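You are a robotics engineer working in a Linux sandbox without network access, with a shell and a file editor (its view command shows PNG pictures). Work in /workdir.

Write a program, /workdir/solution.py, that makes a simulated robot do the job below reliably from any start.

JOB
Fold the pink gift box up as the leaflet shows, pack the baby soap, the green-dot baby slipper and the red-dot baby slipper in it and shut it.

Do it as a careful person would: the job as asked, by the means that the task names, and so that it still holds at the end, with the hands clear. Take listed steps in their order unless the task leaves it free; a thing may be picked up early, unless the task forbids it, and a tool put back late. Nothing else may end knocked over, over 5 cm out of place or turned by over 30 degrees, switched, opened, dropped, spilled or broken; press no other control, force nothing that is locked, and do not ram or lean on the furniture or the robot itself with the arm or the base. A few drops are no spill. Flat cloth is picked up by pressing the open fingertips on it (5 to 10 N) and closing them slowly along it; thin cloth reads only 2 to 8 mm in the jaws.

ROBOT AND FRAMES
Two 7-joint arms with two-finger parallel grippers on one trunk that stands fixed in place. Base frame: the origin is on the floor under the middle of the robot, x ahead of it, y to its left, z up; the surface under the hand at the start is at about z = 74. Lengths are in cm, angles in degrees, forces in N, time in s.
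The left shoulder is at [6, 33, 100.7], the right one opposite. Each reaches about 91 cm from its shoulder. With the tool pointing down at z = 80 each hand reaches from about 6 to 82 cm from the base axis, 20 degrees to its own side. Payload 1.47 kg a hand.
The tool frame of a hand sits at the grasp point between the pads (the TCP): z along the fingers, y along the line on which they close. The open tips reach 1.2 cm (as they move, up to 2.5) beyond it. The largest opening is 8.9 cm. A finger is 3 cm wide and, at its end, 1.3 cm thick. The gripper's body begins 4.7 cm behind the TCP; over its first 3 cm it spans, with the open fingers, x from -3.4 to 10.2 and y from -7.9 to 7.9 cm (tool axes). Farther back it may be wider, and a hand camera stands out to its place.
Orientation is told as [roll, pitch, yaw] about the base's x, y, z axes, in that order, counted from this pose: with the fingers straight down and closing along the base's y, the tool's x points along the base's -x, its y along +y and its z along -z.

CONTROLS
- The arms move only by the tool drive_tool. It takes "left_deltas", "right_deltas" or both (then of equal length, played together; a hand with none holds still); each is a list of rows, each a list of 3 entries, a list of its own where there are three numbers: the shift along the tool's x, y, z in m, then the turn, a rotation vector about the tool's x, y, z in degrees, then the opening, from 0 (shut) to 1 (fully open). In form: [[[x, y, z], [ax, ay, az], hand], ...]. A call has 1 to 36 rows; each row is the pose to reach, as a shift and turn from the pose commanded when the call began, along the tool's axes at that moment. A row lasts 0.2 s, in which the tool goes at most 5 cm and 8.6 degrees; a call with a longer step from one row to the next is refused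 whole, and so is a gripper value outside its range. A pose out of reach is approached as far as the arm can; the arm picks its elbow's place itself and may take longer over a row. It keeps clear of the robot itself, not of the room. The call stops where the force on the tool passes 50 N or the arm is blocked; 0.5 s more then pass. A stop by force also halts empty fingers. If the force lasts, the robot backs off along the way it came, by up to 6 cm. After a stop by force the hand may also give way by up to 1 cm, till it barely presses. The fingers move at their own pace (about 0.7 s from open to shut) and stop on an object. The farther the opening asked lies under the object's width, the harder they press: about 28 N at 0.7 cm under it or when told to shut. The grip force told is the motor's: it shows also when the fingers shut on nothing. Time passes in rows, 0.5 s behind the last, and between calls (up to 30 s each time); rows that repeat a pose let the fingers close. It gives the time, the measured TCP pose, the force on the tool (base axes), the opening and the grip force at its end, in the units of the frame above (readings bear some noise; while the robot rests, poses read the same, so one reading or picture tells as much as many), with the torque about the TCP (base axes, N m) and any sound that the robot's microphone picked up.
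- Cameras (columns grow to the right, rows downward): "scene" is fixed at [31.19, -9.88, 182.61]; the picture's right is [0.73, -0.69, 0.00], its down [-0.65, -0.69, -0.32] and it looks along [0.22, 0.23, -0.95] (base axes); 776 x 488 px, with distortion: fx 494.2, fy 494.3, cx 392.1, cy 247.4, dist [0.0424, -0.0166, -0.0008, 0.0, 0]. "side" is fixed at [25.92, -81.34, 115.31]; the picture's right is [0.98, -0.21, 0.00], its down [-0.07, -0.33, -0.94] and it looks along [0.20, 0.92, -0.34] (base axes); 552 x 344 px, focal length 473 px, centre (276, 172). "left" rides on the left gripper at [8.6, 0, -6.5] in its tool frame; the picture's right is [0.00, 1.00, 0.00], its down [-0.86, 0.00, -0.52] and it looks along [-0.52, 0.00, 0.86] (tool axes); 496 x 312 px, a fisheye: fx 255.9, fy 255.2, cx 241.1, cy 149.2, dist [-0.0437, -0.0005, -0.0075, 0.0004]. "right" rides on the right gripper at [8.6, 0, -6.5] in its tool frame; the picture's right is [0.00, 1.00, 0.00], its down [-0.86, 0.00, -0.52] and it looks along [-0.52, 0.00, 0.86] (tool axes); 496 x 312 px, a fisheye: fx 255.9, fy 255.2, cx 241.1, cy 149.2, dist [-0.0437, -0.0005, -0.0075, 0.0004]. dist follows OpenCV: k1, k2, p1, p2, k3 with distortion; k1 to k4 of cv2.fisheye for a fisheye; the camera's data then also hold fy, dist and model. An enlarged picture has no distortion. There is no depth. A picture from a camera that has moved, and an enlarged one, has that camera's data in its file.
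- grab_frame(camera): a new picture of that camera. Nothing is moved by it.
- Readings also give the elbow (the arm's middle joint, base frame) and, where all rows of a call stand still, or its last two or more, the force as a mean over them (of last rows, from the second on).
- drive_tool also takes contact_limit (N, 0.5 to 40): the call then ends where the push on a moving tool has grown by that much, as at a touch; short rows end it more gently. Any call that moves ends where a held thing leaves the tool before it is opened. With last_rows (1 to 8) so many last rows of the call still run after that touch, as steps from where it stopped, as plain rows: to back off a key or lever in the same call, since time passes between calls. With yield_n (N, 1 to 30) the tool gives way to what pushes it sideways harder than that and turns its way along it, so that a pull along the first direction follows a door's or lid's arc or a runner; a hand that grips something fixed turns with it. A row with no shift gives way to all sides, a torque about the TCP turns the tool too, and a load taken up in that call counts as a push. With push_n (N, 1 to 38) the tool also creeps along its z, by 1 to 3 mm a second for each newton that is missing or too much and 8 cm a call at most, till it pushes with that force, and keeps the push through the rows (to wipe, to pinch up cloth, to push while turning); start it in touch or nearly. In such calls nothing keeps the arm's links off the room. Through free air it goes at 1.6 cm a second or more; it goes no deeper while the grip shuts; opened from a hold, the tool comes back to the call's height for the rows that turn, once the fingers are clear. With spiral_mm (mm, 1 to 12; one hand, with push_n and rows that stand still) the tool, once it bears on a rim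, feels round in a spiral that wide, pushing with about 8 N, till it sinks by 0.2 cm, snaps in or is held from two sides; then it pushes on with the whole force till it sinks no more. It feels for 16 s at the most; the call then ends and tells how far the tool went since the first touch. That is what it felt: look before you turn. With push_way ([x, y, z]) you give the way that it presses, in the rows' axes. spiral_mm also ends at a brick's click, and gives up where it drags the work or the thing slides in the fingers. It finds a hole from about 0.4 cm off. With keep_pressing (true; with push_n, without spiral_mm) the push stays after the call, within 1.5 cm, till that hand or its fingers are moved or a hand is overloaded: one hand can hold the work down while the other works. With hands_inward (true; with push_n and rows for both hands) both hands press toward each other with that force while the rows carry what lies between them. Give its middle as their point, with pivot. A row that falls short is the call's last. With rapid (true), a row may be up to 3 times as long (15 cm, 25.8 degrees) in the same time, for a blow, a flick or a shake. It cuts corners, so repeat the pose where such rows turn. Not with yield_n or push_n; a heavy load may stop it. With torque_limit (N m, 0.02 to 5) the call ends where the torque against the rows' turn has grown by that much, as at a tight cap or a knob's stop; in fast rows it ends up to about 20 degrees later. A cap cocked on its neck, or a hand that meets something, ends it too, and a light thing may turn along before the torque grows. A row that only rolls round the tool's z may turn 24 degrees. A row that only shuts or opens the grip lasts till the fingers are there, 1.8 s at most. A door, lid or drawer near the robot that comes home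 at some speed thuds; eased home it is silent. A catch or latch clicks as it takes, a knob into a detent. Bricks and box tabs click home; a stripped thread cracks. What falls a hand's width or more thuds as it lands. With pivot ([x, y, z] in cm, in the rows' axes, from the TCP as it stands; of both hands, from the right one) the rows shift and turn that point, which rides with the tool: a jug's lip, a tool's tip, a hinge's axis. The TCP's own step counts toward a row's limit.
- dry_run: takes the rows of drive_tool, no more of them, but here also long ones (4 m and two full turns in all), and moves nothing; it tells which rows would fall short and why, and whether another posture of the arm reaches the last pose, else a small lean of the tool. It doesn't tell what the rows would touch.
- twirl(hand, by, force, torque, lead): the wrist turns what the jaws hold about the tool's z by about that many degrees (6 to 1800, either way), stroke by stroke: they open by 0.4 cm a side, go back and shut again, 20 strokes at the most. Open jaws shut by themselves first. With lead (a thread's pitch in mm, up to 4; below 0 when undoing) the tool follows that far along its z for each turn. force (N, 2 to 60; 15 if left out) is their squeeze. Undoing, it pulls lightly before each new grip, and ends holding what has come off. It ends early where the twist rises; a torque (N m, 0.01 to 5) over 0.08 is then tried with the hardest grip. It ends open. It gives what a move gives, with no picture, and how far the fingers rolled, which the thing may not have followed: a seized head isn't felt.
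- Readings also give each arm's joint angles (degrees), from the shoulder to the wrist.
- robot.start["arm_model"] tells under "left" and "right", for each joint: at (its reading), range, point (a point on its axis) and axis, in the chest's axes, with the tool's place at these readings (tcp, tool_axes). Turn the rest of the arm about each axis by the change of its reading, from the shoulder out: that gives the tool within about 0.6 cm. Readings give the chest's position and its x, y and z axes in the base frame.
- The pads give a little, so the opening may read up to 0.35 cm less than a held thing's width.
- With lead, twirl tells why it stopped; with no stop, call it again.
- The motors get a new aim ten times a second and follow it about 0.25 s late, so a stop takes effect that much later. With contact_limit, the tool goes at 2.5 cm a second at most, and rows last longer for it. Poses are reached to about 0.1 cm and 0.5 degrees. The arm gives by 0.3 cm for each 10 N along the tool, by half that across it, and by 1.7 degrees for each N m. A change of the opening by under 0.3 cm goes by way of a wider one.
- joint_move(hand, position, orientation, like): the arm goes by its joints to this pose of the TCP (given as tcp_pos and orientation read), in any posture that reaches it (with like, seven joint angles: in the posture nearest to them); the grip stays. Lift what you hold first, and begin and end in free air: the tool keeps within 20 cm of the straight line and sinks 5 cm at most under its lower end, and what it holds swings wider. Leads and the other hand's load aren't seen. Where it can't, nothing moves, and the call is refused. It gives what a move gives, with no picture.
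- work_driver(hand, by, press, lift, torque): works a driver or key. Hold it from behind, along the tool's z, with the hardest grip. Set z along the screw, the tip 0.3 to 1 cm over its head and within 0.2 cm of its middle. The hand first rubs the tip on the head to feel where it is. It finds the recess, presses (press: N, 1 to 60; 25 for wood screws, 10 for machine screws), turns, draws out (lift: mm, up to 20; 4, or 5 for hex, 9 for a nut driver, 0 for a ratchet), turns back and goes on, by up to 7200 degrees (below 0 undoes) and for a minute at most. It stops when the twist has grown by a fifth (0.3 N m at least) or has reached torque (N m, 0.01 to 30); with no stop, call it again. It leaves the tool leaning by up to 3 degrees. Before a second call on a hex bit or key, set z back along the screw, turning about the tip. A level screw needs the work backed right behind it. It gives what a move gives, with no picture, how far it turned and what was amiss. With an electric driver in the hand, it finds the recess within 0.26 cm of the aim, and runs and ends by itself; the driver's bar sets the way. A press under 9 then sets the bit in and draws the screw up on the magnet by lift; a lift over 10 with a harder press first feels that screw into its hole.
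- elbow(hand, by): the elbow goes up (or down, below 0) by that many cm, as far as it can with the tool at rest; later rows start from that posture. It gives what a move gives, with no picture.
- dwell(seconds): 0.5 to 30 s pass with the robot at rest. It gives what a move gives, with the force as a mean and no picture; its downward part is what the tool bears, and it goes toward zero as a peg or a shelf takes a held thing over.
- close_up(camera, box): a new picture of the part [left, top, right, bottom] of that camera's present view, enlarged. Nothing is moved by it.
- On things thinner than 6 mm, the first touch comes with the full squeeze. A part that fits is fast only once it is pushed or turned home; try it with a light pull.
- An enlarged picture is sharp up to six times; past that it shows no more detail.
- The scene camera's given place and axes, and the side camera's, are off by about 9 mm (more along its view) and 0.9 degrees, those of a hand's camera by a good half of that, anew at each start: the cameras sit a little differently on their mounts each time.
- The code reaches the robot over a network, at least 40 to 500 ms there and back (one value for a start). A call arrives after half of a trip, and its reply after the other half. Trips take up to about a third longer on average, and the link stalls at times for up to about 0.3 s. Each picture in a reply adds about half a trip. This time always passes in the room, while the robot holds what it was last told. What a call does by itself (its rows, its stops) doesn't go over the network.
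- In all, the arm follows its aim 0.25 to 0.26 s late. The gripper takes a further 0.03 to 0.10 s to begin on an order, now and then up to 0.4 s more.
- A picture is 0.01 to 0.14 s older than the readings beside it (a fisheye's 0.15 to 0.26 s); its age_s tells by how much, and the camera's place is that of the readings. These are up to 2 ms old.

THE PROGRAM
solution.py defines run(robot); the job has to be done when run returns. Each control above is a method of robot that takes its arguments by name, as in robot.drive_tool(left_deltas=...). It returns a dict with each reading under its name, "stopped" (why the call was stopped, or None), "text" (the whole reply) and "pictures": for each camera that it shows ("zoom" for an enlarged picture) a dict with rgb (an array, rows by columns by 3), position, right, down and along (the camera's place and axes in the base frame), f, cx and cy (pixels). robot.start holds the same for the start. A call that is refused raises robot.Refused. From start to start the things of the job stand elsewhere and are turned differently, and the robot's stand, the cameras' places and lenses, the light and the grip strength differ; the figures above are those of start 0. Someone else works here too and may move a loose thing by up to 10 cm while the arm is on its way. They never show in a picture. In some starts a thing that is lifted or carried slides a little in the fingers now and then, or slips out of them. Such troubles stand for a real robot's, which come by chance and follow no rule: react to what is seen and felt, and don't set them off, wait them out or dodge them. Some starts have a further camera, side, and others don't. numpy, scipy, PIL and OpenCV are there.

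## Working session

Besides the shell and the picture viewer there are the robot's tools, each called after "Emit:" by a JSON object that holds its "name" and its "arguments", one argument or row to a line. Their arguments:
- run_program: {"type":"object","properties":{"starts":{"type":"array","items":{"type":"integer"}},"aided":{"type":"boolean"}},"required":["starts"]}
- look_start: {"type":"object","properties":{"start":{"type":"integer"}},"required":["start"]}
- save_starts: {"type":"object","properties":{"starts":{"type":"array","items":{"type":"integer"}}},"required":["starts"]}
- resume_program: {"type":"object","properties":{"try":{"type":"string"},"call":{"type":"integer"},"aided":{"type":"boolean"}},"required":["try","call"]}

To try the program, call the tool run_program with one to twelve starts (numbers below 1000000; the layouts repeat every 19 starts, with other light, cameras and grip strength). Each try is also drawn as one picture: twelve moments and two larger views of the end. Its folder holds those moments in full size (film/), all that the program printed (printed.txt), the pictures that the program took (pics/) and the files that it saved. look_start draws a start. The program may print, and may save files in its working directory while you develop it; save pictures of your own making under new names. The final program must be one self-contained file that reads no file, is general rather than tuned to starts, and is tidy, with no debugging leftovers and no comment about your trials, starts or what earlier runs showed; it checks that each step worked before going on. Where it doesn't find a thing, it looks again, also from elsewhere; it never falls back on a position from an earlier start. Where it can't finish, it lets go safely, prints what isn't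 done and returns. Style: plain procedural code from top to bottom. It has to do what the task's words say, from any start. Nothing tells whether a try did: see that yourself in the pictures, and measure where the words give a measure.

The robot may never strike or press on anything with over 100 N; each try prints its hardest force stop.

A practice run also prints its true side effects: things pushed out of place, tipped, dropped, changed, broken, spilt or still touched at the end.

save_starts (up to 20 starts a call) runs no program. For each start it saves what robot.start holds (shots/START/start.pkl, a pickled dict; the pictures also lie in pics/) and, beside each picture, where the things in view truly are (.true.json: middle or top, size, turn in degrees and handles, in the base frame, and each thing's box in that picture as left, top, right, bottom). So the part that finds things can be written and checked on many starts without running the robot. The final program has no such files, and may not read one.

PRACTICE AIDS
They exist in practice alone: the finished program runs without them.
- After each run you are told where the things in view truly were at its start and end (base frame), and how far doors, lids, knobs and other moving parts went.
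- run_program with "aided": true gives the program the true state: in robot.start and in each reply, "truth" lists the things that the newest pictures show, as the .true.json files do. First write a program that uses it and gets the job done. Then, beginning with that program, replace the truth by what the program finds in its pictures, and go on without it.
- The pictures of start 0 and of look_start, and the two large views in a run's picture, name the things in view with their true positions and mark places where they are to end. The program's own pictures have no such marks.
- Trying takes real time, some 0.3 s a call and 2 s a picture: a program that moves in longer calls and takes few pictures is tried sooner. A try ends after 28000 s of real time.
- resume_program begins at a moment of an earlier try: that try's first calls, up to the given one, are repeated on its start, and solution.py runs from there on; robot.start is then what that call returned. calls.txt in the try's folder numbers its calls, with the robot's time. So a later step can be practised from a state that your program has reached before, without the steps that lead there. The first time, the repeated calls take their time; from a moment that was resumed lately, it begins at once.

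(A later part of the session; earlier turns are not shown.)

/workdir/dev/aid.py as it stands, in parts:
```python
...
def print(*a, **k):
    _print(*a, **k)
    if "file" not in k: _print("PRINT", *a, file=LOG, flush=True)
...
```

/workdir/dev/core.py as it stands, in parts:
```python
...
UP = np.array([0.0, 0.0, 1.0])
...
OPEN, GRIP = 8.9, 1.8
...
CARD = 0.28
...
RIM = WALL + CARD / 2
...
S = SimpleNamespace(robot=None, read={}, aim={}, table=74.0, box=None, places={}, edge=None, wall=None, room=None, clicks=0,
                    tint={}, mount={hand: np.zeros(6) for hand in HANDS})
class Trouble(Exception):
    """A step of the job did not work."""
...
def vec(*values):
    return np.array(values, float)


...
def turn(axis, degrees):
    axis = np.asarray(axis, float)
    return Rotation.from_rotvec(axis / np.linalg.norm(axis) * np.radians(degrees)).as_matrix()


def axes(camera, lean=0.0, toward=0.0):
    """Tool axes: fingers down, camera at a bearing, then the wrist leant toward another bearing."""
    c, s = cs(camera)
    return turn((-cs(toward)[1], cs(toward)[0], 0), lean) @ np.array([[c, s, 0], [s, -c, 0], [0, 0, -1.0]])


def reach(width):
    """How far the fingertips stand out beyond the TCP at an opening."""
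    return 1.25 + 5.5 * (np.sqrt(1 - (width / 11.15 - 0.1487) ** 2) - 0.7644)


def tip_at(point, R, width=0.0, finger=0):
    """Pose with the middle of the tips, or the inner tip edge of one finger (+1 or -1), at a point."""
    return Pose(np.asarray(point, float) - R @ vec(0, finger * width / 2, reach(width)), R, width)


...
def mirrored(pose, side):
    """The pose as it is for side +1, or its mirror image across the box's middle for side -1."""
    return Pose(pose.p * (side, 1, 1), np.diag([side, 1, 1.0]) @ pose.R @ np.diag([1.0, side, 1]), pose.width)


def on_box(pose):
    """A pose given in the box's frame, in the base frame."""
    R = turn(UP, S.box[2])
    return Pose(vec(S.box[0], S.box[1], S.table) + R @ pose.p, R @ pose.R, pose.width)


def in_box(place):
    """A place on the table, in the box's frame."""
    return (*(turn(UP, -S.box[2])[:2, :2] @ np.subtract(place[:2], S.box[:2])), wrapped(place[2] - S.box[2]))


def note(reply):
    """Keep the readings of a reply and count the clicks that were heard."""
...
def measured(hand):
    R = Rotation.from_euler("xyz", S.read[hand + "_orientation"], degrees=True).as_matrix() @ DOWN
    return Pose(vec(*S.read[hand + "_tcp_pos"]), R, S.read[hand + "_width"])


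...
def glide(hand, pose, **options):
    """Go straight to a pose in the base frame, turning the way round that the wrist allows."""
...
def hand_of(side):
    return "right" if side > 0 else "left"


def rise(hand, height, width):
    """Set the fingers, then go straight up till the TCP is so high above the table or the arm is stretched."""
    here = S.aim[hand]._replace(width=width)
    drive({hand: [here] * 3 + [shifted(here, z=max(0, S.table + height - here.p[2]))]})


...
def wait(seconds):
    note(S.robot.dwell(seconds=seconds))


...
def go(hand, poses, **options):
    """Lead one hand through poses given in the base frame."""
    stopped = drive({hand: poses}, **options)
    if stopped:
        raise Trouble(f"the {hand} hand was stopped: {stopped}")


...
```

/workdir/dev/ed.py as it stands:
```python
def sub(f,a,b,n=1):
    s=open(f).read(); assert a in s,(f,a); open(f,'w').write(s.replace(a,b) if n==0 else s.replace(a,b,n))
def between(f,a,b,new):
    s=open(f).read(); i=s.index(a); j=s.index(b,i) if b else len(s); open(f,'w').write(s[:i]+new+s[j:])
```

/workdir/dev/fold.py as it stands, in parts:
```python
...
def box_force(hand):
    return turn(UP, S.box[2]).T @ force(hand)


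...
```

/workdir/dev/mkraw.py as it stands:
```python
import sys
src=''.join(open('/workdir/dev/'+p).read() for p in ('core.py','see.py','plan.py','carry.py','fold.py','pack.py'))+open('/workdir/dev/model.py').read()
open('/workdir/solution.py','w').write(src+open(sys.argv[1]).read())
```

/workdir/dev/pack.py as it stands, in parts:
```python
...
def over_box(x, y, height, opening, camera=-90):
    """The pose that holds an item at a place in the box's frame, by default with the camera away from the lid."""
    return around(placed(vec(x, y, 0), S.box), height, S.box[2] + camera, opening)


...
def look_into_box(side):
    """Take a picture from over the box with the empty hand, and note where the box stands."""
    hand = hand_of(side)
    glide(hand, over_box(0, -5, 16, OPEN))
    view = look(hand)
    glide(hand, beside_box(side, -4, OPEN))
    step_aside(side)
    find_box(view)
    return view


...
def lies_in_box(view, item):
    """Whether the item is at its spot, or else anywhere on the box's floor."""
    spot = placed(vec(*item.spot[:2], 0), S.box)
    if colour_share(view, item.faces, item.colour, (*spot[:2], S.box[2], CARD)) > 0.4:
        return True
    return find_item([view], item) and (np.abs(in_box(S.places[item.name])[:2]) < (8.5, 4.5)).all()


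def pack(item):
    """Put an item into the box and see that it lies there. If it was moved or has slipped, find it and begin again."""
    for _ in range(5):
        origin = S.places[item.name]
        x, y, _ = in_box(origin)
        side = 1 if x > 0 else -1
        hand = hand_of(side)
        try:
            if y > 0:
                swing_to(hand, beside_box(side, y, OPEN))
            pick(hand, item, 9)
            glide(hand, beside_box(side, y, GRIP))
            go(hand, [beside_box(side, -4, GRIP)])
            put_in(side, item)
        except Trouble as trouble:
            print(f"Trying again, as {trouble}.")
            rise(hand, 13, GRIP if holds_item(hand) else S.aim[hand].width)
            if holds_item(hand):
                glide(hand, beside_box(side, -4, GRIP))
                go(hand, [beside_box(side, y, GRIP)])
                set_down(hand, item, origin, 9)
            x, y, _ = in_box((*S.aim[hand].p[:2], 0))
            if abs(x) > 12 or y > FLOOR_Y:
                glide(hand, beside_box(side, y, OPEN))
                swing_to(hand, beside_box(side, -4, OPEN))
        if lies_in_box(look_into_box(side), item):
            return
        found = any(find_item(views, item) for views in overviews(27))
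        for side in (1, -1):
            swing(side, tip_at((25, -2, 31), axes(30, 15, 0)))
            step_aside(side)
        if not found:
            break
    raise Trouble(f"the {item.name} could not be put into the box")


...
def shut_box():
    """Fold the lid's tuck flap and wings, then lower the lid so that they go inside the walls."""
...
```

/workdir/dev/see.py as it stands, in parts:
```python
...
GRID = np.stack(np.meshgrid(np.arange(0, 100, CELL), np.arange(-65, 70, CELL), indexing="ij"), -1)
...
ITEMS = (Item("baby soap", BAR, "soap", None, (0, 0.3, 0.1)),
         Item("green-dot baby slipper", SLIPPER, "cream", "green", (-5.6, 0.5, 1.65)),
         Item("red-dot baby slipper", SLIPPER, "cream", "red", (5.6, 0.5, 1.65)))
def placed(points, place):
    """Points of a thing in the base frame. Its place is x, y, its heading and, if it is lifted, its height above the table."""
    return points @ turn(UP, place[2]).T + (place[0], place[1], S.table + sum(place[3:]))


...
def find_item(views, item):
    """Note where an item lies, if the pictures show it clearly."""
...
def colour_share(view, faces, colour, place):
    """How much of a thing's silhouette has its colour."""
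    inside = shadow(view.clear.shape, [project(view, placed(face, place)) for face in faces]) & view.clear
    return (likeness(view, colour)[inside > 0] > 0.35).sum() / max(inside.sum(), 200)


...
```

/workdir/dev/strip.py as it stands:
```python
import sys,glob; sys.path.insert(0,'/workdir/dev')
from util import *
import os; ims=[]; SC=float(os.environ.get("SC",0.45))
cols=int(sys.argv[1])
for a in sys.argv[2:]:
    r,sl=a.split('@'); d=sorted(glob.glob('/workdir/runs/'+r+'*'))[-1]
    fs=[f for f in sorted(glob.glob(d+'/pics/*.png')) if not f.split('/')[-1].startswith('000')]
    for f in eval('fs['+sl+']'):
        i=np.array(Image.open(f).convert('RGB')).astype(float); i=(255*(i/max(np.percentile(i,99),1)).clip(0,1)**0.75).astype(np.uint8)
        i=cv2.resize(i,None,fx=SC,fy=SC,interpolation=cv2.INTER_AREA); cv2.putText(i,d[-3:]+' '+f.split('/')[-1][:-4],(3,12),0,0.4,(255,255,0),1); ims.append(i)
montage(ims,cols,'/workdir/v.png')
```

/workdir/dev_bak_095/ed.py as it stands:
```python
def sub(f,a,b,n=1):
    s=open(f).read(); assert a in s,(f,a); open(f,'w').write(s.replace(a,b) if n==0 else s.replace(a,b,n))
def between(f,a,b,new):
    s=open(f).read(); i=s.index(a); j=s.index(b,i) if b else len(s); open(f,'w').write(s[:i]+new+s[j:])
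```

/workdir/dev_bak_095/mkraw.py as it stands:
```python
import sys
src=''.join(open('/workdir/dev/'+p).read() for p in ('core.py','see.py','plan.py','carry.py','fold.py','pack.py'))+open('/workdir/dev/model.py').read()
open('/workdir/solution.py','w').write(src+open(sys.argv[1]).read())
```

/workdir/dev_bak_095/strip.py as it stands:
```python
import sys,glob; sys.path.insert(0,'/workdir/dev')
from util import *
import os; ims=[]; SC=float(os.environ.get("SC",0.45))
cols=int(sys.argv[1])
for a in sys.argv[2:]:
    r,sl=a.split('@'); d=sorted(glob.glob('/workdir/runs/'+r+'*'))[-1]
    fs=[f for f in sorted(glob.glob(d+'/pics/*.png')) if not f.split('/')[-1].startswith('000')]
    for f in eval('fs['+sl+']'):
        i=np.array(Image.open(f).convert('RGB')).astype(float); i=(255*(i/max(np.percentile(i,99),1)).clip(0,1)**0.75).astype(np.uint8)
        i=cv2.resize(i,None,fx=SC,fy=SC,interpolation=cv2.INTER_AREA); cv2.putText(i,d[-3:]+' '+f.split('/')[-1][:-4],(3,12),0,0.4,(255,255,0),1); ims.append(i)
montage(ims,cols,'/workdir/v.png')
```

View /workdir/v.png

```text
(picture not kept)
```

```bash
cd /workdir/dev; cat see.py | sed -n 1,330p
```

```text
# ---- Seeing ----

View = namedtuple("View", "hand tint clear position axes focal centre dist")
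CELL = 0.5
CLOSE_SPANS = (30, 20, 12, 8, 6)
GRID = np.stack(np.meshgrid(np.arange(0, 100, CELL), np.arange(-65, 70, CELL), indexing="ij"), -1)

# Log ratios red/green and blue/green, less those of the table, and how far off they may be.
COLOURS = {"table": (0, 0, 0.16, 0.12), "pink": (0.47, -0.08, 0.42, 0.42), "cream": (0.16, -0.21, 0.26, 0.26),
           "soap": (-0.06, -0.105, 0.22, 0.11), "red": (0.95, -0.21, 0.55, 0.55)}


def ring(corners, z=0.0):
    """Points along a closed outline, about half a centimetre apart."""
    corners = np.array(corners, float)
    edges = [np.linspace(a, b, 2 + int(np.linalg.norm(b - a) / 0.5))[:-1] for a, b in zip(corners, np.roll(corners, -1, 0))]
    points = np.concatenate(edges)
    return np.c_[points, np.full(len(points), z)]


def both_halves(half):
    return list(half) + [(-x, y) for x, y in half[::-1]]


# The shapes of the things, as level outlines in their own frames.
BLANK = [ring(both_halves([
    (10.5, -12.24), (13.6, -11.8), (16, -10.4), (16, -6.6), (16.92, -6.28), (17.2, -5.85), (23.5, -5.55), (23.5, 5.55),
    (17.2, 5.85), (16.92, 6.28), (16, 6.6), (16, 10.4), (13.6, 11.8), (10.5, 12.3), (12, 13.4), (13.1, 14.5), (14.1, 16),
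    (14.9, 17.5), (14.9, 21.7), (9.7, 23.5), (9.25, 24.2), (9.25, 27.6), (8.6, 29.0), (7.1, 29.66)]), CARD)]
BOX = [ring(both_halves([(10.97, -6.3), (10.97, 6.3)]), z) for z in (0.1, 2, 4, RIM + 0.2)]
SOLE = both_halves([(1.0, -5.35), (1.8, -4.7), (2.35, -3.7), (2.5, -2.5), (2.42, -1), (2.25, 1), (2.15, 3.5), (1.8, 4.6),
                    (1.0, 5.4)])
SLIPPER = [ring(SOLE, 0.4), ring(SOLE, 1.4), ring(both_halves([(1.2, -4), (1.8, -2.5), (1.8, 0.8)]), 2.4),
           ring(both_halves([(0.7, -1.5), (0.8, 0.8)]), 3.1)]
DOT = [ring([vec(*cs(angle)) + (0, 2.65) for angle in range(0, 360, 45)])]
BAR = [ring(both_halves([(2.5, -3.9), (2.5, 3.9)]), z) for z in (0.1, 1.2, 2.4)]

# The items in the order of packing. The spot is x and y in the box, and the height over its floor at which the fingers let go.
Item = namedtuple("Item", "name faces colour dot spot")
ITEMS = (Item("baby soap", BAR, "soap", None, (0, 0.3, 0.1)),
         Item("green-dot baby slipper", SLIPPER, "cream", "green", (-5.6, 0.5, 1.65)),
         Item("red-dot baby slipper", SLIPPER, "cream", "red", (5.6, 0.5, 1.65)))


def placed(points, place):
    """Points of a thing in the base frame. Its place is x, y, its heading and, if it is lifted, its height above the table."""
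    return points @ turn(UP, place[2]).T + (place[0], place[1], S.table + sum(place[3:]))


def project(view, points, mount=None):
    """Where points in the base frame show in a fisheye picture."""
    mount = S.mount[view.hand] if mount is None else mount
    local = ((points - view.position) @ view.axes - mount[:3]) @ Rotation.from_rotvec(mount[3:], degrees=True).as_matrix()
    radius = np.hypot(local[..., 0], local[..., 1]) + 1e-9
    angle = np.arctan2(radius, local[..., 2])
    bent = angle * np.polyval([*view.dist[::-1], 1], np.minimum(angle, 1.3) ** 2)
    return local[..., :2] * (bent / radius)[..., None] * view.focal + view.centre


def sample(image, pixels):
    pixels = np.asarray(pixels, np.float32).reshape(len(pixels), -1, 2)
    return cv2.remap(image.astype(np.float32), pixels, None, cv2.INTER_LINEAR)


def shadow(shape, outlines):
    """The pixels that lie within any of some outlines."""
    mask = np.zeros(shape[:2], np.uint8)
    for outline in outlines:
        cv2.fillPoly(mask, [np.round(outline * 16).astype(np.int32)], 1, shift=4)
    return mask


def view_of(hand, picture):
    """A hand camera's picture as colours relative to the table's, with the fingers and the dark corners masked."""
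    logs = np.log(cv2.GaussianBlur(picture["rgb"].astype(np.float32), (0, 0), 0.8) + 4)
    tint = np.dstack([logs[..., 0] - logs[..., 1], logs[..., 2] - logs[..., 1], logs[..., 1]])
    if hand not in S.tint:
        smooth = cv2.blur(tint, (5, 5))[tint[..., 2] > 3.6]
        blueness = smooth[:, 1] - smooth[:, 0]
        S.tint[hand] = np.median(smooth[blueness > np.percentile(blueness, 93) - 0.12], axis=0)
    view = View(hand, tint - S.tint[hand], None, vec(*picture["position"]),
                np.array([picture[key] for key in ("right", "down", "along")]).T,
                vec(picture["f"], picture["fy"]), vec(picture["cx"], picture["cy"]) - 0.5, vec(*picture["dist"]))
    p, R, width = measured(hand)
    finger = np.array([(x, width / 2 + y, z) for x in (-1.8, 1.8) for y, z in
                       ((-0.2, reach(width) + 0.25), (1.5, reach(width) + 0.25), (-0.2, -2), (4.2, -3), (-0.9, -5), (5, -5))])
    hulls = [cv2.convexHull(project(view, finger * (1, side, 1) @ R.T + p).astype(np.float32))[:, 0] for side in (-1, 1)]
    rows, columns = np.indices(tint.shape[:2])
    lit = (rows < 0.93 * len(tint)) & (np.hypot(columns - view.centre[0], rows - view.centre[1]) < 0.97 * view.focal[0])
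    return view._replace(clear=lit & (shadow(tint.shape, hulls) == 0))


def look(hand):
    wait(0.5)
    return view_of(hand, note(S.robot.grab_frame(camera=hand))["pictures"][hand])


def likeness(view, colour):
    """For each pixel, from 0 to 1, how much it has a colour."""
    red, blue, light = view.tint.transpose(2, 0, 1)
    if colour == "shade":
        return np.clip(-light, 0, 1)
    if colour == "green":
        return np.clip(np.minimum(0.16 - red, -0.32 - 2 * blue) / 0.3, 0, 1) * (light > -1.3)
    distance = np.linalg.norm((view.tint[..., :2] - COLOURS[colour][:2]) / COLOURS[colour][2:], axis=-1)
    return np.clip(1 - distance, 0, 1) * (light > -1.3)


def edges_seen(view, image, faces, place, span):
    """Points on a thing's silhouette, with the normal there and the place across it at which its colour ends."""
    outlines = [project(view, placed(face, place)) for face in faces]
    normals = []
    for outline in outlines:
        along = np.roll(outline, -1, 0) - np.roll(outline, 1, 0)
        sense = np.sign(cv2.contourArea(outline.astype(np.float32), True))
        normals.append(sense * along[:, ::-1] * (1, -1) / (np.linalg.norm(along, axis=1, keepdims=True) + 1e-9))
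    points, pixels, normals = np.concatenate(faces), np.concatenate(outlines), np.concatenate(normals)
    steps = np.arange(-span - 3, span + 3.1, 0.5)
    lines = pixels[:, None] + steps[:, None] * normals[:, None]
    outside = sample(shadow(image.shape, outlines), lines)[:, (steps > 1.2) & (steps < 4.2)].max(1) < 0.3
    keep = outside & (sample(view.clear, lines).min(1) > 0.99)
    if not keep.any():
        return np.zeros((0, 3)), np.zeros((0, 2)), np.zeros(0), 0
    profile = np.clip(2 * sample(image, lines[keep]) - 0.5, 0, 1)
    windows = np.lib.stride_tricks.sliding_window_view(profile, 13, axis=1)
    drop = windows[..., :6].mean(-1) - windows[..., 7:].mean(-1)
    best = (drop - 0.1 * np.abs(steps[6:-6]) / span).argmax(1)
    found = drop[np.arange(len(best)), best] > 0.45
    across = (pixels * normals).sum(1)[keep] + steps[6:-6][best]
    return points[keep][found], normals[keep][found], across[found], keep.sum()


def fit(views, faces, colour, place, spans=(12, 8, 6, 3, 3), calibrate=False):
    """Move a thing till its silhouette lies on the edges in the pictures. Gives its place and the share of edge that matches."""
    images, n = [likeness(view, colour) for view in views], len(place)
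    values = np.r_[place, S.mount["left"], S.mount["right"]] if calibrate else vec(*place)
    for span in spans:
        edges = [edges_seen(view, image, faces, values[:n], span) for view, image in zip(views, images)]
        if sum(len(edge[0]) for edge in edges) < 12:
            if span > spans[-1]:
                continue
            return tuple(place), 0.0

        def misses(values):
            mounts = dict(zip(HANDS, values[n:].reshape(-1, 6)))
            return np.concatenate([(project(view, placed(points, values[:n]), mounts.get(view.hand)) * normals).sum(1) - across
                                   for view, (points, normals, across, _) in zip(views, edges)])

        values = least_squares(lambda values: np.r_[misses(values), values[n:], 0.05 * (values[:n] - place)], values,
                               loss="cauchy", f_scale=span / 4).x
        S.mount.update(zip(HANDS, values[n:].reshape(-1, 6)))
    return tuple(values[:n]), (np.abs(misses(values)) < 0.7 * spans[-1]).sum() / sum(edge[3] for edge in edges)


def chart(views, height):
    """Maps of the table's area at a height: how much each cell has each colour, by the cameras that see it most steeply."""
    points = np.dstack([GRID, np.full(GRID.shape[:2], S.table + height)])
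    maps, total = dict.fromkeys([*COLOURS, "green", "shade"], 0.0), 1e-3
    for view in views:
        pixels, ray = project(view, points), view.position - points
        weight = (sample(view.clear, pixels) > 0.99) * (ray[..., 2] / np.linalg.norm(ray, axis=-1)) ** 8
        total = total + weight
        for colour in maps:
            maps[colour] = maps[colour] + weight * np.clip(2 * sample(likeness(view, colour), pixels) - 0.5, 0, 1)
    return {colour: (values / total).astype(np.float32) for colour, values in maps.items()}


def stamp(faces, heading, margin=0.0, size=81):
    """The cells that a thing covers, round its own origin."""
    outlines = [(face @ turn(UP, heading).T)[:, 1::-1] / CELL + size // 2 for face in faces]
    return grown(shadow((size, size), outlines), margin)


def grown(mask, margin):
    """The cells that lie within a margin of a mask."""
    return cv2.distanceTransform((mask == 0).astype(np.uint8), cv2.DIST_L2, 5) * CELL <= margin


def cover(image, cells):
    """For each place on the map, the mean of a map over a stamp that is set down there."""
    return cv2.filter2D(image.astype(np.float32), -1, cells.astype(np.float32) / cells.sum(), borderType=cv2.BORDER_CONSTANT)


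def best_place(score, headings):
    """The place with the highest score, and that score, from a function that gives a map for each heading."""
    found = []
    for heading in headings:
        values = score(heading)
        found.append((values.max(), (*GRID[np.unravel_index(values.argmax(), values.shape)], heading)))
    return max(found)[::-1]


def search_blank(views):
    """The best match for the flat blank, anywhere on the table."""
    pink = chart(views, CARD)["pink"]

    def score(heading):
        body = stamp(BLANK, heading, 0, 141)
        return cover(pink, body) - cover(pink, grown(body, 3) & ~body)

    return best_place(score, range(-180, 180, 5))[0]


def search_box(views):
    """The best match for the folded box, with bare table in front of it and at its sides."""
    maps, apron = chart(views, RIM / 2), [ring(both_halves([(17, -11), (17, 3)]))]

    def score(heading):
        return cover(maps["pink"], stamp(BOX, heading)) * cover(maps["table"], stamp(apron, heading) & ~stamp(BOX, heading, 1.5))

    return best_place(score, S.box[2] + np.arange(-45, 46, 5))[0]


def away_from(place):
    return np.linalg.norm(GRID - place[:2], axis=-1)


def item_scores(maps, item, heading):
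    """For each place, the match with an item's colour and shape, its dot in the heel, and table, card or shade around it."""
    ground = np.minimum(maps["table"] + maps["pink"] + maps["shade"], 1)
    body, dot = stamp(item.faces, heading), stamp(DOT, heading)
    border = stamp(item.faces, heading, 2) & ~stamp(item.faces, heading, 0.8)
    match = cover(maps[item.colour], body & ~dot) * cover(ground, border) ** 2
    return match * np.minimum(4 * cover(maps[item.dot], dot), 1) if item.dot else match


def find_item(views, item):
    """Note where an item lies, if the pictures show it clearly."""
    scores = partial(item_scores, chart(views, 1.2 if item.dot else 2.0), item)
    place, match = fit(views, item.faces, item.colour, best_place(scores, range(-180, 180, 10))[0])
    found = np.max(scores(place[2]) * (away_from(place) < 1.6)) * match ** 3 > 0.08
    if found:
        S.places[item.name] = place
    return found


def colour_share(view, faces, colour, place):
    """How much of a thing's silhouette has its colour."""
    inside = shadow(view.clear.shape, [project(view, placed(face, place)) for face in faces]) & view.clear
    return (likeness(view, colour)[inside > 0] > 0.35).sum() / max(inside.sum(), 200)


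def bare_table(views):
    """The cells in which some picture shows the table itself."""
    points = np.dstack([GRID, np.full(GRID.shape[:2], S.table)])
    seen = [sample(cv2.blur(likeness(view, "table"), (3, 3)) * view.clear, project(view, points)) > 0.5 for view in views]
    return np.any(seen, axis=0)
```

```bash
cd /workdir/dev; sed -n '/^def around/,/^def set_down/p' carry.py | head -120; grep -n "^def " carry.py plan.py
```

```text
def around(place, height, camera, opening):
    """Fingers on both sides of an item whose underside is at a height. The wrist leans off the wall, and toward easy reach."""
    x, y = np.subtract(place[:2], SHOULDERS[nearest_hand(place)])
    roll = np.clip(2.3 * (place[1] + WRIST_ROOM - S.wall), 0, 12) * cs(camera)[0]
    lean = np.interp(np.hypot(x, y), (18, 25, 63, 69), (-12, 0, 0, 12))
    R = turn((y, -x, 0), lean) @ turn((*cs(camera), 0), roll) @ axes(camera, 8, camera)
    return tip_at((place[0], place[1], S.table + height + 1.1), R, 5.0)._replace(width=opening)


def holds_item(hand):
    return S.aim[hand].width == GRIP and S.read[hand + "_width"] > GRIP + 0.8


def camera_bearing(hand, place):
    """Of the two ways to grip an item across, the one that suits the wrist and keeps the camera off the wall."""
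    def cost(camera):
        room = S.room.flat[away_from(place[:2] + 11 * vec(*cs(camera))).argmin()]
        twist, swing = (abs(wrapped(camera - bearing)) for bearing in (outward(hand, place), bearing_of(S.aim[hand].R[:, 0])))
        return max(twist - 125, 0) ** 2 / 200 + np.clip(6 - room, 0, 8) / 2 + swing / 500

    return min((place[2] + 90, place[2] - 90), key=cost)


def pick(hand, item, height):
    """Come down on an item, looking at it twice on the way, and lift it."""
    place = S.places[item.name]
    swing_to(hand, around(place, 13, camera_bearing(hand, place), OPEN))
    if not find_item([look(hand)], item):
        raise Trouble(f"the {item.name} is not where it was")
    place = S.places[item.name]
    camera = camera_bearing(hand, place)
    swing_to(hand, around(place, 13, camera, OPEN))
    go(hand, [around(place, 4.5, camera, OPEN)])
    place, match = fit([look(hand)], item.faces, item.colour, place, CLOSE_SPANS)
    if match < 0.5:
        raise Trouble(f"the {item.name} is not under the hand")
    camera += wrapped(2 * (place[2] + 90 - camera)) / 2
    for opening in (7.4, 6.4):
        go(hand, [around(place, 3.5, camera, opening)], rest=1)
        if not drive({hand: [around(place, 0, camera, opening)]}, contact_limit=6):
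            break
    else:
        raise Trouble(f"the fingers found no room beside the {item.name}")
    go(hand, [around(place, 0, camera, opening) for opening in (6, 5.3, 4.6, GRIP)], rest=3)
    go(hand, [around(place, z, camera, GRIP) for z in (1, height)], step=2)
    if not holds_item(hand):
        raise Trouble(f"the {item.name} is not between the fingers")


def release(hand, height):
    """Open the fingers a little and draw them up."""
    rise(hand, height, min(S.read[hand + "_width"] + 1.0, OPEN))


def set_down(hand, item, place, height):
carry.py:5:def nearest_hand(place):
carry.py:9:def around(place, height, camera, opening):
carry.py:18:def holds_item(hand):
carry.py:22:def camera_bearing(hand, place):
carry.py:32:def pick(hand, item, height):
carry.py:58:def release(hand, height):
carry.py:63:def set_down(hand, item, place, height):
carry.py:72:def park(item, needed):
carry.py:80:def blank_is_there(hands):
carry.py:88:def slide_blank(way):
carry.py:107:def lay_out(station):
carry.py:132:def let_go():
plan.py:16:def overviews(clearance):
plan.py:29:def survey(first=False):
plan.py:40:def footprint(faces, place):
plan.py:44:def item_cells(items):
plan.py:48:def gaps(taken):
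plan.py:54:def map_table(views):
plan.py:63:def least_gap(distances, faces, heading):
plan.py:68:def cheapest(cost):
plan.py:72:def crowding(faces, heading):
plan.py:78:def plan_station():
plan.py:85:def overhang():
plan.py:90:def plan_outset(station):
plan.py:97:def plan_way(goal):
plan.py:112:def plan_stroke(way):
plan.py:134:def plan_parking(item, hand, needed):
```

```bash
cd /workdir/dev; python3 - <<'EOF'
from ed import *
sub('pack.py','''    """Whether the item is at its spot, or else anywhere on the box's floor."""
    spot = placed(vec(*item.spot[:2], 0), S.box)
    if colour_share(view, item.faces, item.colour, (*spot[:2], S.box[2], CARD)) > 0.4:
        return True
    return find_item([view], item) and (np.abs(in_box(S.places[item.name])[:2]) < (8.5, 4.5)).all()
''','''    """Whether the item is at its spot, or else anywhere on the box's floor."""
    spot = (*placed(vec(*item.spot[:2], 0), S.box)[:2], S.box[2])
    if colour_share(view, item.faces, item.colour, (*spot, CARD)) > 0.4:
        S.places[item.name] = spot
        return True
    return find_item([view], item) and (np.abs(in_box(S.places[item.name])[:2]) < (8.5, 4.5)).all()


def settle(side, item):
    """Push an item that has fallen into the box off the front wall, press both its ends down and feel that they lie low."""
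    hand, x, ends = hand_of(side), np.clip(in_box(S.places[item.name])[0], -7, 7), []

    def tips(y, z):
        return on_box(tip_at((x, y, z), axes(-90)))

    glide(hand, tips(-5, 16))
    go(hand, [tips(-11, 13), tips(-11, RIM + 0.8)], step=2)
    for y in (-4, 2):
        go(hand, [tips(y, RIM + 0.8)], step=0.8)
        drive({hand: [tips(y, 2.8)]}, step=0.5, contact_limit=10)
        ends.append(measured(hand).p[2] - tips(y, 0).p[2])
        go(hand, [tips(y, RIM + 0.8)])
    go(hand, [tips(0, 15)])
    if not lies_in_box(look_into_box(side), item) or max(ends) > RIM - 0.7:
        raise Trouble(f"the {item.name} does not lie flat in the box")
''')
sub('pack.py','''        hand = hand_of(side)
        try:
            if y > 0:''','''        hand, smooth = hand_of(side), True
        try:
            if y > 0:''')
sub('pack.py','''            print(f"Trying again, as {trouble}.")
            rise(hand, 13''','''            print(f"Looking again, as {trouble}.")
            smooth = False
            rise(hand, 13''')
sub('pack.py','''        if lies_in_box(look_into_box(side), item):
            return
''','''        if lies_in_box(look_into_box(side), item):
            if not smooth:
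                settle(side, item)
            return
''')
EOF
cat > x8.py <<'EOF'

_drive = drive
def drive(ways, *a, **k):
    r = _drive(ways, *a, **k)
    for h in ways:
        m = measured(h); tip = m.p + m.R @ vec(0, 0, reach(m.width))
        if getattr(S, 'talk', 1): print(h, 'F', np.round(box_force(h), 1).tolist(), 'tip', np.round(in_box((*tip[:2], 0))[:2], 1).tolist(), round(tip[2] - S.table, 2), r, S.read.get('heard'))
    return r

def setup(robot):
    S.robot = robot
    robot.start.setdefault("arm_model", S.model)
    note(robot.start); wait(0.5)
    S.read.setdefault("chest position", [0, 0, 100.7])
    P = mirrored(tip_at((22, -2, 17), axes(30, 15, 0)), -1); m = measured("left")
    yaw = Rotation.from_matrix(m.R @ P.R.T).as_euler("xyz", degrees=True)[2]
    o = m.p - turn(UP, yaw) @ P.p
    S.box = (o[0], o[1], yaw); print(S.box, o[2])
    S.aim = {"left": on_box(P), "right": measured("right")._replace(width=0)}
    S.wall = 70; S.room = np.full(GRID.shape[:2], 20.0)

def run(robot):
    setup(robot)
    S.talk = 0
    print(lies_in_box(look_into_box(-1), ITEMS[1]), S.box)
    S.talk = 1
    settle(-1, ITEMS[1])
EOF
python3 mkraw.py x8.py; sed -n '/^def pack/,/^def on_tuck/p' pack.py
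```

```text
def pack(item):
    """Put an item into the box and see that it lies there. If it was moved or has slipped, find it and begin again."""
    for _ in range(5):
        origin = S.places[item.name]
        x, y, _ = in_box(origin)
        side = 1 if x > 0 else -1
        hand, smooth = hand_of(side), True
        try:
            if y > 0:
                swing_to(hand, beside_box(side, y, OPEN))
            pick(hand, item, 9)
            glide(hand, beside_box(side, y, GRIP))
            go(hand, [beside_box(side, -4, GRIP)])
            put_in(side, item)
        except Trouble as trouble:
            print(f"Looking again, as {trouble}.")
            smooth = False
            rise(hand, 13, GRIP if holds_item(hand) else S.aim[hand].width)
            if holds_item(hand):
                glide(hand, beside_box(side, -4, GRIP))
                go(hand, [beside_box(side, y, GRIP)])
                set_down(hand, item, origin, 9)
            x, y, _ = in_box((*S.aim[hand].p[:2], 0))
            if abs(x) > 12 or y > FLOOR_Y:
                glide(hand, beside_box(side, y, OPEN))
                swing_to(hand, beside_box(side, -4, OPEN))
        if lies_in_box(look_into_box(side), item):
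            if not smooth:
                settle(side, item)
            return
        found = any(find_item(views, item) for views in overviews(27))
        for side in (1, -1):
            swing(side, tip_at((25, -2, 31), axes(30, 15, 0)))
            step_aside(side)
        if not found:
            break
    raise Trouble(f"the {item.name} could not be put into the box")


def on_tuck(angle):
```

Emit:
{"name": "resume_program", "arguments": {
  "try": "101_start237",
  "call": 311
}}

```text
start 237: the program ran to its end; ended at 715 s after 24 calls; force stops 0; side effects: none; picture: runs/102_start237/film.png
truly, at the start (base frame, cm): pink gift box middle [49.2, -2.0, 74.1], turned -102.0 degrees; baby soap middle [65.6, 28.2, 75.2], turned 22.0 degrees; pink gift box inside top [49.6, -2.1, 74.3], turned -102.0 degrees; green-dot baby slipper middle [44.9, 38.7, 75.6], turned 13.0 degrees; red-dot baby slipper middle [36.9, -28.9, 75.6], turned 81.0 degrees; pink gift box right outer wall middle [46.4, -15.6, 74.1], turned to 0.0 degrees (shut 90.0, open 0.0); pink gift box right front ear middle [37.6, -13.1, 74.1], turned to -0.0 degrees (shut 90.0, open 0.0); pink gift box right wall top middle [45.7, -18.9, 74.1], turned to 0.0 degrees (shut 90.0, open 0.0); pink gift box front wall middle [40.2, -0.1, 74.1], turned to 0.0 degrees (shut 90.0, open 0.0); pink gift box left front ear middle [43.0, 12.8, 74.1], turned to -0.0 degrees (shut 90.0, open 0.0); pink gift box right inner wall middle [45.0, -22.2, 74.1], turned to 0.0 degrees (shut 90.0, open 0.0); pink gift box right back ear middle [55.4, -16.8, 74.1], turned to 0.0 degrees (shut 90.0, open 0.0); pink gift box back wall middle [58.2, -3.8, 74.1], turned to -0.0 degrees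 (shut 90.0, open 0.0); pink gift box left wall top middle [52.7, 14.9, 74.1], turned to 0.0 degrees (shut 90.0, open 0.0); pink gift box left inner wall middle [53.4, 18.2, 74.1], turned to 0.0 degrees (shut 90.0, open 0.0); pink gift box left outer wall middle [52.0, 11.6, 74.1], turned to 0.0 degrees (shut 90.0, open 0.0)
truly, at the end (base frame, cm): pink gift box middle [48.4, 3.3, 74.1], turned -91.0 degrees; baby soap middle [48.3, 3.4, 75.5], turned 178.0 degrees; pink gift box inside top [48.8, 3.3, 74.3], turned -91.0 degrees; green-dot baby slipper middle [48.1, 8.7, 75.9], turned -90.0 degrees; red-dot baby slipper middle [48.6, -2.1, 75.9], turned -92.0 degrees; pink gift box right lid wing middle [54.8, -8.8, 86.4], turned to 0.0 degrees (shut 90.0, open 0.0); pink gift box left lid wing middle [55.3, 15.1, 86.3], turned to -0.1 degrees (shut 90.0, open 0.0); pink gift box left wall top middle [48.6, 13.8, 80.3], turned to 89.4 degrees (shut 90.0, open 0.0); pink gift box right wall top middle [48.2, -7.3, 80.3], turned to 87.0 degrees (shut 90.0, open 0.0); pink gift box left front ear middle [45.0, 13.8, 77.3], turned to 89.5 degrees (shut 90.0, open 0.0); pink gift box left outer wall middle [48.6, 14.1, 77.2], turned to 89.5 degrees (shut 90.0, open 0.0); pink gift box right outer wall middle [48.1, -7.6, 77.2], turned to 89.5 degrees (shut 90.0, open 0.0); pink gift box right front ear middle [44.5, -7.2, 77.3], turned to 89.5 degrees (shut 90.0, open 0.0); pink gift box left inner wall middle [48.6, 13.4, 77.3], turned to 89.9 degrees (shut 90.0, open 0.0); pink gift box right inner wall middle [48.2, -6.9, 77.3], turned to 92.4 degrees (shut 90.0, open 0.0); pink gift box right back ear middle [51.7, -7.3, 77.2], turned to 89.5 degrees (shut 90.0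, open 0.0)
truly, parts that move: pink gift box right outer wall turns from 90 (shut) to 0 (open) degrees: 0 at the start, 0 to 90.5 on the way, 89.5 at the end; pink gift box right front ear turns from 90 (shut) to 0 (open) degrees: -0 at the start, -14 to 141.2 on the way, 89.5 at the end; pink gift box right wall top turns from 90 (shut) to 0 (open) degrees: 0 at the start, -0.2 to 93.2 on the way, 87 at the end; pink gift box front wall turns from 90 (shut) to 0 (open) degrees: 0 at the start, -1.1 to 142.9 on the way, 85.8 at the end; pink gift box left front ear turns from 90 (shut) to 0 (open) degrees: -0 at the start, -14 to 144.3 on the way, 89.5 at the end; pink gift box right inner wall turns from 90 (shut) to 0 (open) degrees: 0 at the start, 0 to 109.5 on the way, 92.4 at the end; pink gift box right back ear turns from 90 (shut) to 0 (open) degrees: 0 at the start, -26.6 to 140.1 on the way, 89.5 at the end; pink gift box back wall turns from 90 (shut) to 0 (open) degrees: -0 at the start, -0 to 147.3 on the way, 86.8 at the end
(np.float64(47.38617654133248), np.float64(3.2174709026395902), np.float64(-89.98437076191135)) 74.0000095492687
True (np.float64(47.83496062799682), np.float64(2.8982151844490804), np.float64(-88.37284090870095))
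left F [0.1, -0.5, 0.3] tip [-5.5, -5.0] 16.0 None None
left F [0.2, 0.7, -0.6] tip [-5.8, -11.1] 6.9 None None
left F [1.0, 1.4, 0.3] tip [-5.6, -4.0] 7.05 None None
left F [-1.6, -1.1, 5.6] tip [-5.7, -4.0] 3.01 None None
left F [-0.5, 0.5, 0.4] tip [-5.7, -4.1] 7.1 None None
left F [-0.5, -0.4, -0.4] tip [-5.7, 2.0] 7.05 None None
left F [-1.2, -1.4, 1.6] tip [-5.5, 2.0] 3.45 stopped in row 9 (left hand): the force on the tool changed by as much as was asked; the commanded pose now lies on the row's line, as far along as the tool got None
left F [-0.2, -0.6, 0.6] tip [-5.8, 2.0] 6.91 None None
left F [0.8, 0.9, 0.1] tip [-5.9, -0.1] 14.99 None None
left F [0.4, -0.6, 0.1] tip [-0.2, -5.1] 18.01 None None
left F [-0.3, -0.3, 0.6] tip [-29.0, -4.0] 14.91 None None
left F [0.1, 0.6, -0.2] tip [-25.1, -1.2] 17.97 None None
left F [-0.1, -0.1, -0.2] tip [-22.0, -2.0] 16.95 None None
```

```bash
cd /workdir; SC=0.9 python3 dev/strip.py 2 102@-2:
```

```text
(no output)
```

View /workdir/v.png

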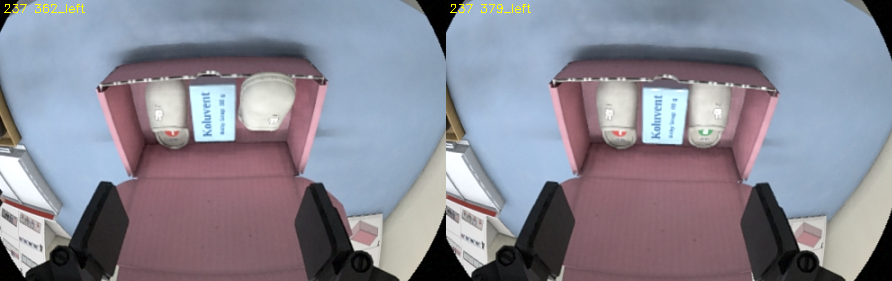

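```bash
cd /workdir/dev; python3 - <<'EOF'
s=open('x8.py').read()
s=s.replace('''    S.talk = 1
    settle(-1, ITEMS[1])
''','''    settle(-1, ITEMS[1])
    global press_lid_home
    p = press_lid_home
    def press_lid_home():
        S.talk = 1; p(); S.talk = 0
    shut_box()
''')
open('x9.py','w').write(s)
EOF
python3 mkraw.py x9.py
```

```text
(no output)
```

Emit:
{"name": "resume_program", "arguments": {
  "try": "101_start237",
  "call": 311
}}

```text
start 237: the program ran to its end; ended at 858 s after 86 calls; force stops 0; side effects: none; picture: runs/103_start237/film.png
truly, at the start (base frame, cm): pink gift box middle [49.2, -2.0, 74.1], turned -102.0 degrees; baby soap middle [65.6, 28.2, 75.2], turned 22.0 degrees; pink gift box inside top [49.6, -2.1, 74.3], turned -102.0 degrees; green-dot baby slipper middle [44.9, 38.7, 75.6], turned 13.0 degrees; red-dot baby slipper middle [36.9, -28.9, 75.6], turned 81.0 degrees; pink gift box right outer wall middle [46.4, -15.6, 74.1], turned to 0.0 degrees (shut 90.0, open 0.0); pink gift box right front ear middle [37.6, -13.1, 74.1], turned to -0.0 degrees (shut 90.0, open 0.0); pink gift box right wall top middle [45.7, -18.9, 74.1], turned to 0.0 degrees (shut 90.0, open 0.0); pink gift box front wall middle [40.2, -0.1, 74.1], turned to 0.0 degrees (shut 90.0, open 0.0); pink gift box left front ear middle [43.0, 12.8, 74.1], turned to -0.0 degrees (shut 90.0, open 0.0); pink gift box right inner wall middle [45.0, -22.2, 74.1], turned to 0.0 degrees (shut 90.0, open 0.0); pink gift box right back ear middle [55.4, -16.8, 74.1], turned to 0.0 degrees (shut 90.0, open 0.0); pink gift box back wall middle [58.2, -3.8, 74.1], turned to -0.0 degrees (shut 90.0, open 0.0); pink gift box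 left wall top middle [52.7, 14.9, 74.1], turned to 0.0 degrees (shut 90.0, open 0.0); pink gift box left inner wall middle [53.4, 18.2, 74.1], turned to 0.0 degrees (shut 90.0, open 0.0); pink gift box left outer wall middle [52.0, 11.6, 74.1], turned to 0.0 degrees (shut 90.0, open 0.0)
truly, at the end (base frame, cm): pink gift box middle [49.7, 5.4, 74.1], turned -90.0 degrees; baby soap middle [49.7, 5.6, 75.5], turned 180.0 degrees; pink gift box inside top [50.1, 5.4, 74.3], turned -90.0 degrees; green-dot baby slipper middle [49.8, 11.0, 75.9], turned -86.0 degrees; red-dot baby slipper middle [50.0, -0.1, 75.9], turned -91.0 degrees; pink gift box left wall top middle [49.7, 16.0, 80.3], turned to 89.3 degrees (shut 90.0, open 0.0); pink gift box right wall top middle [49.7, -5.1, 80.2], turned to 93.9 degrees (shut 90.0, open 0.0); pink gift box left outer wall middle [49.7, 16.3, 77.2], turned to 89.6 degrees (shut 90.0, open 0.0); pink gift box left lid wing middle [49.7, 15.2, 77.8], turned to 89.0 degrees (shut 90.0, open 0.0); pink gift box left inner wall middle [49.7, 15.6, 77.3], turned to 90.1 degrees (shut 90.0, open 0.0); pink gift box right outer wall middle [49.7, -5.4, 77.2], turned to 89.6 degrees (shut 90.0, open 0.0); pink gift box right lid wing middle [49.7, -4.3, 77.8], turned to 89.0 degrees (shut 90.0, open 0.0); pink gift box right inner wall middle [49.7, -4.7, 77.2], turned to 85.5 degrees (shut 90.0, open 0.0); pink gift box lid middle [49.7, 5.4, 80.0], turned to 91.0 degrees (shut 90.0, open 0.0); small left-foot black cat slipper middle [43.8, -41.1, 77.0], turned 94.0 degrees; pink gift box front wall middle [43.5, 5.4, 77.2], turned to 89.1 degrees (shut 90.0, open 0.0)
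truly, parts that move: pink gift box right outer wall turns from 90 (shut) to 0 (open) degrees: 0 at the start, 0 to 89.6 on the way, 89.6 at the end; pink gift box right front ear turns from 90 (shut) to 0 (open) degrees: -0 at the start, -0 to 89.5 on the way, 89.5 at the end; pink gift box right wall top turns from 90 (shut) to 0 (open) degrees: 0 at the start, 0 to 94.9 on the way, 93.9 at the end; pink gift box front wall turns from 90 (shut) to 0 (open) degrees: 0 at the start, 0 to 89.9 on the way, 89.1 at the end; pink gift box left front ear turns from 90 (shut) to 0 (open) degrees: -0 at the start, -0 to 89.5 on the way, 89.5 at the end; pink gift box right inner wall turns from 90 (shut) to 0 (open) degrees: 0 at the start, 0 to 92.4 on the way, 85.5 at the end; pink gift box right back ear turns from 90 (shut) to 0 (open) degrees: 0 at the start, 0 to 89.5 on the way, 89.5 at the end; pink gift box back wall turns from 90 (shut) to 0 (open) degrees: -0 at the start, -0 to 91.3 on the way, 91.2 at the end
(np.float64(47.38617654133248), np.float64(3.2174709026395902), np.float64(-89.98437076191135)) 74.0000095492687
True (np.float64(47.897306576316055), np.float64(2.9174700637745303), np.float64(-88.33935311962084))
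left F [-0.1, -0.0, -0.2] tip [-0.0, -3.8] 12.02 None None
left F [-1.1, -0.3, 4.2] tip [-0.0, -3.9] 6.61 None None
left F [-3.1, -4.2, 14.8] tip [0.1, -3.7] 6.56 None None
left F [0.6, 2.1, 8.5] tip [0.1, -3.7] 6.56 None None
left F [0.1, -1.3, 8.3] tip [-0.1, -3.9] 5.96 None None
left F [-0.8, -1.4, 7.7] tip [-0.1, -3.9] 5.94 None None
left F [-0.2, -1.9, 11.0] tip [-0.1, -3.9] 5.94 None None
left F [-0.8, -2.4, 13.1] tip [-0.1, -3.9] 5.93 None None
left F [0.1, 0.5, -0.1] tip [0.1, -4.0] 15.25 None None
left F [-0.5, -0.6, -0.5] tip [-24.2, -2.0] 16.7 None None
left F [-0.1, -0.2, 0.4] tip [-22.0, -2.0] 17.0 None None
```

```bash
cd /workdir/dev; sed -n 1,38p plan.py; cat > mkdrop.py <<'EOF'
import sys, os
s=open('/workdir/dev/x8.py').read()
s=s[:s.index('def run(robot)')].replace("S.wall = 70","S.wall = 52")
s+='''
def run(robot):
    global put_in, settle
    setup(robot)
    S.talk = 0
    print(lies_in_box(look_into_box(-1), ITEMS[1]), S.box)
    settle(-1, ITEMS[1])
    S.places[ITEMS[2].name] = (36.9, -28.9, 81)
    real, real_settle = put_in, settle
    def put_in(side, item):
        global put_in
        put_in = real
        x, y, z = %s
        glide("right", over_box(x, -4, 9, GRIP)); go("right", [over_box(x, y, z, GRIP)])
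        drive({"right": [over_box(x, y, z, 6.5)] * 4})
        raise Trouble("TEST DROP")
    def settle(side, item):
        S.talk = 1; real_settle(side, item); S.talk = 0
    try:
        pack(ITEMS[2])
    except Trouble as t:
        print("TROUBLE", t)
''' % sys.argv[1]
open('/workdir/dev/x10.py','w').write(s); os.system('python3 /workdir/dev/mkraw.py /workdir/dev/x10.py')
EOF
python3 mkdrop.py "(8.5, -4, 9)"
```

```text
# ---- Surveying the table and planning ----

# Places for the hand cameras (x, y, height, bearing), the room that the hands need, and spots by which the blank can be slid.
LOOKOUTS = ((55, 23, 48, 20), (48, 14, 44, 90), (42, 18, 42, 165))
HAND_ROOM = [ring([(-24, -14), (24, -14), (29, -8), (29, 2), (26, 8), (25, 22), (18, 22), (14, 17), (-14, 17), (-24, 14),
                   (-26, 8), (-29, 2), (-29, -8)])]
FINGER_ROOM = [ring(both_halves([(5.2, -2), (5.2, 2)]))]
ANCHORS = [vec(x, y, CARD) for x, y in both_halves([
    (6, -9), (13, -8.8), (7, -2), (14, 0), (20.7, -2.5), (20.7, 2.5), (12.8, 9), (12, 19), (6, 15), (6, 21), (5.5, 26.7)])]
ARM_ROOM, WRIST_ROOM = 48.5, 14.5
PRISE_SPOT = vec(6, -12.95, 0)


def overviews(clearance):
    """Pictures of the table from above, again and again from one more pair of places."""
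    views = []
    for hand in HANDS:
        rise(hand, clearance, OPEN)
    for x, y, height, bearing in LOOKOUTS * 2:
        for side in (1, -1):
            R = axes(side * bearing, 25, side * bearing + 180)
            swing_to(hand_of(side), Pose(vec(x, -side * y, S.table + height) - R @ vec(8.6, 0, -6.5), R, OPEN))
        views = views[-4:] + [look(hand) for hand in HANDS]
        yield views


def survey(first=False):
    """Find the blank and the items. The first survey also calibrates the cameras and maps the table."""
    for views in overviews(12):
        if first and len(views) < 2 * len(LOOKOUTS):
            continue
        S.box, match = fit(views, BLANK, "pink", search_blank(views), calibrate=first)
        if match > 0.75 and all(find_item(views, item) for item in ITEMS):
            return map_table(views) if first else None
    raise Trouble("the blank, the soap and the two slippers were not all found")
```

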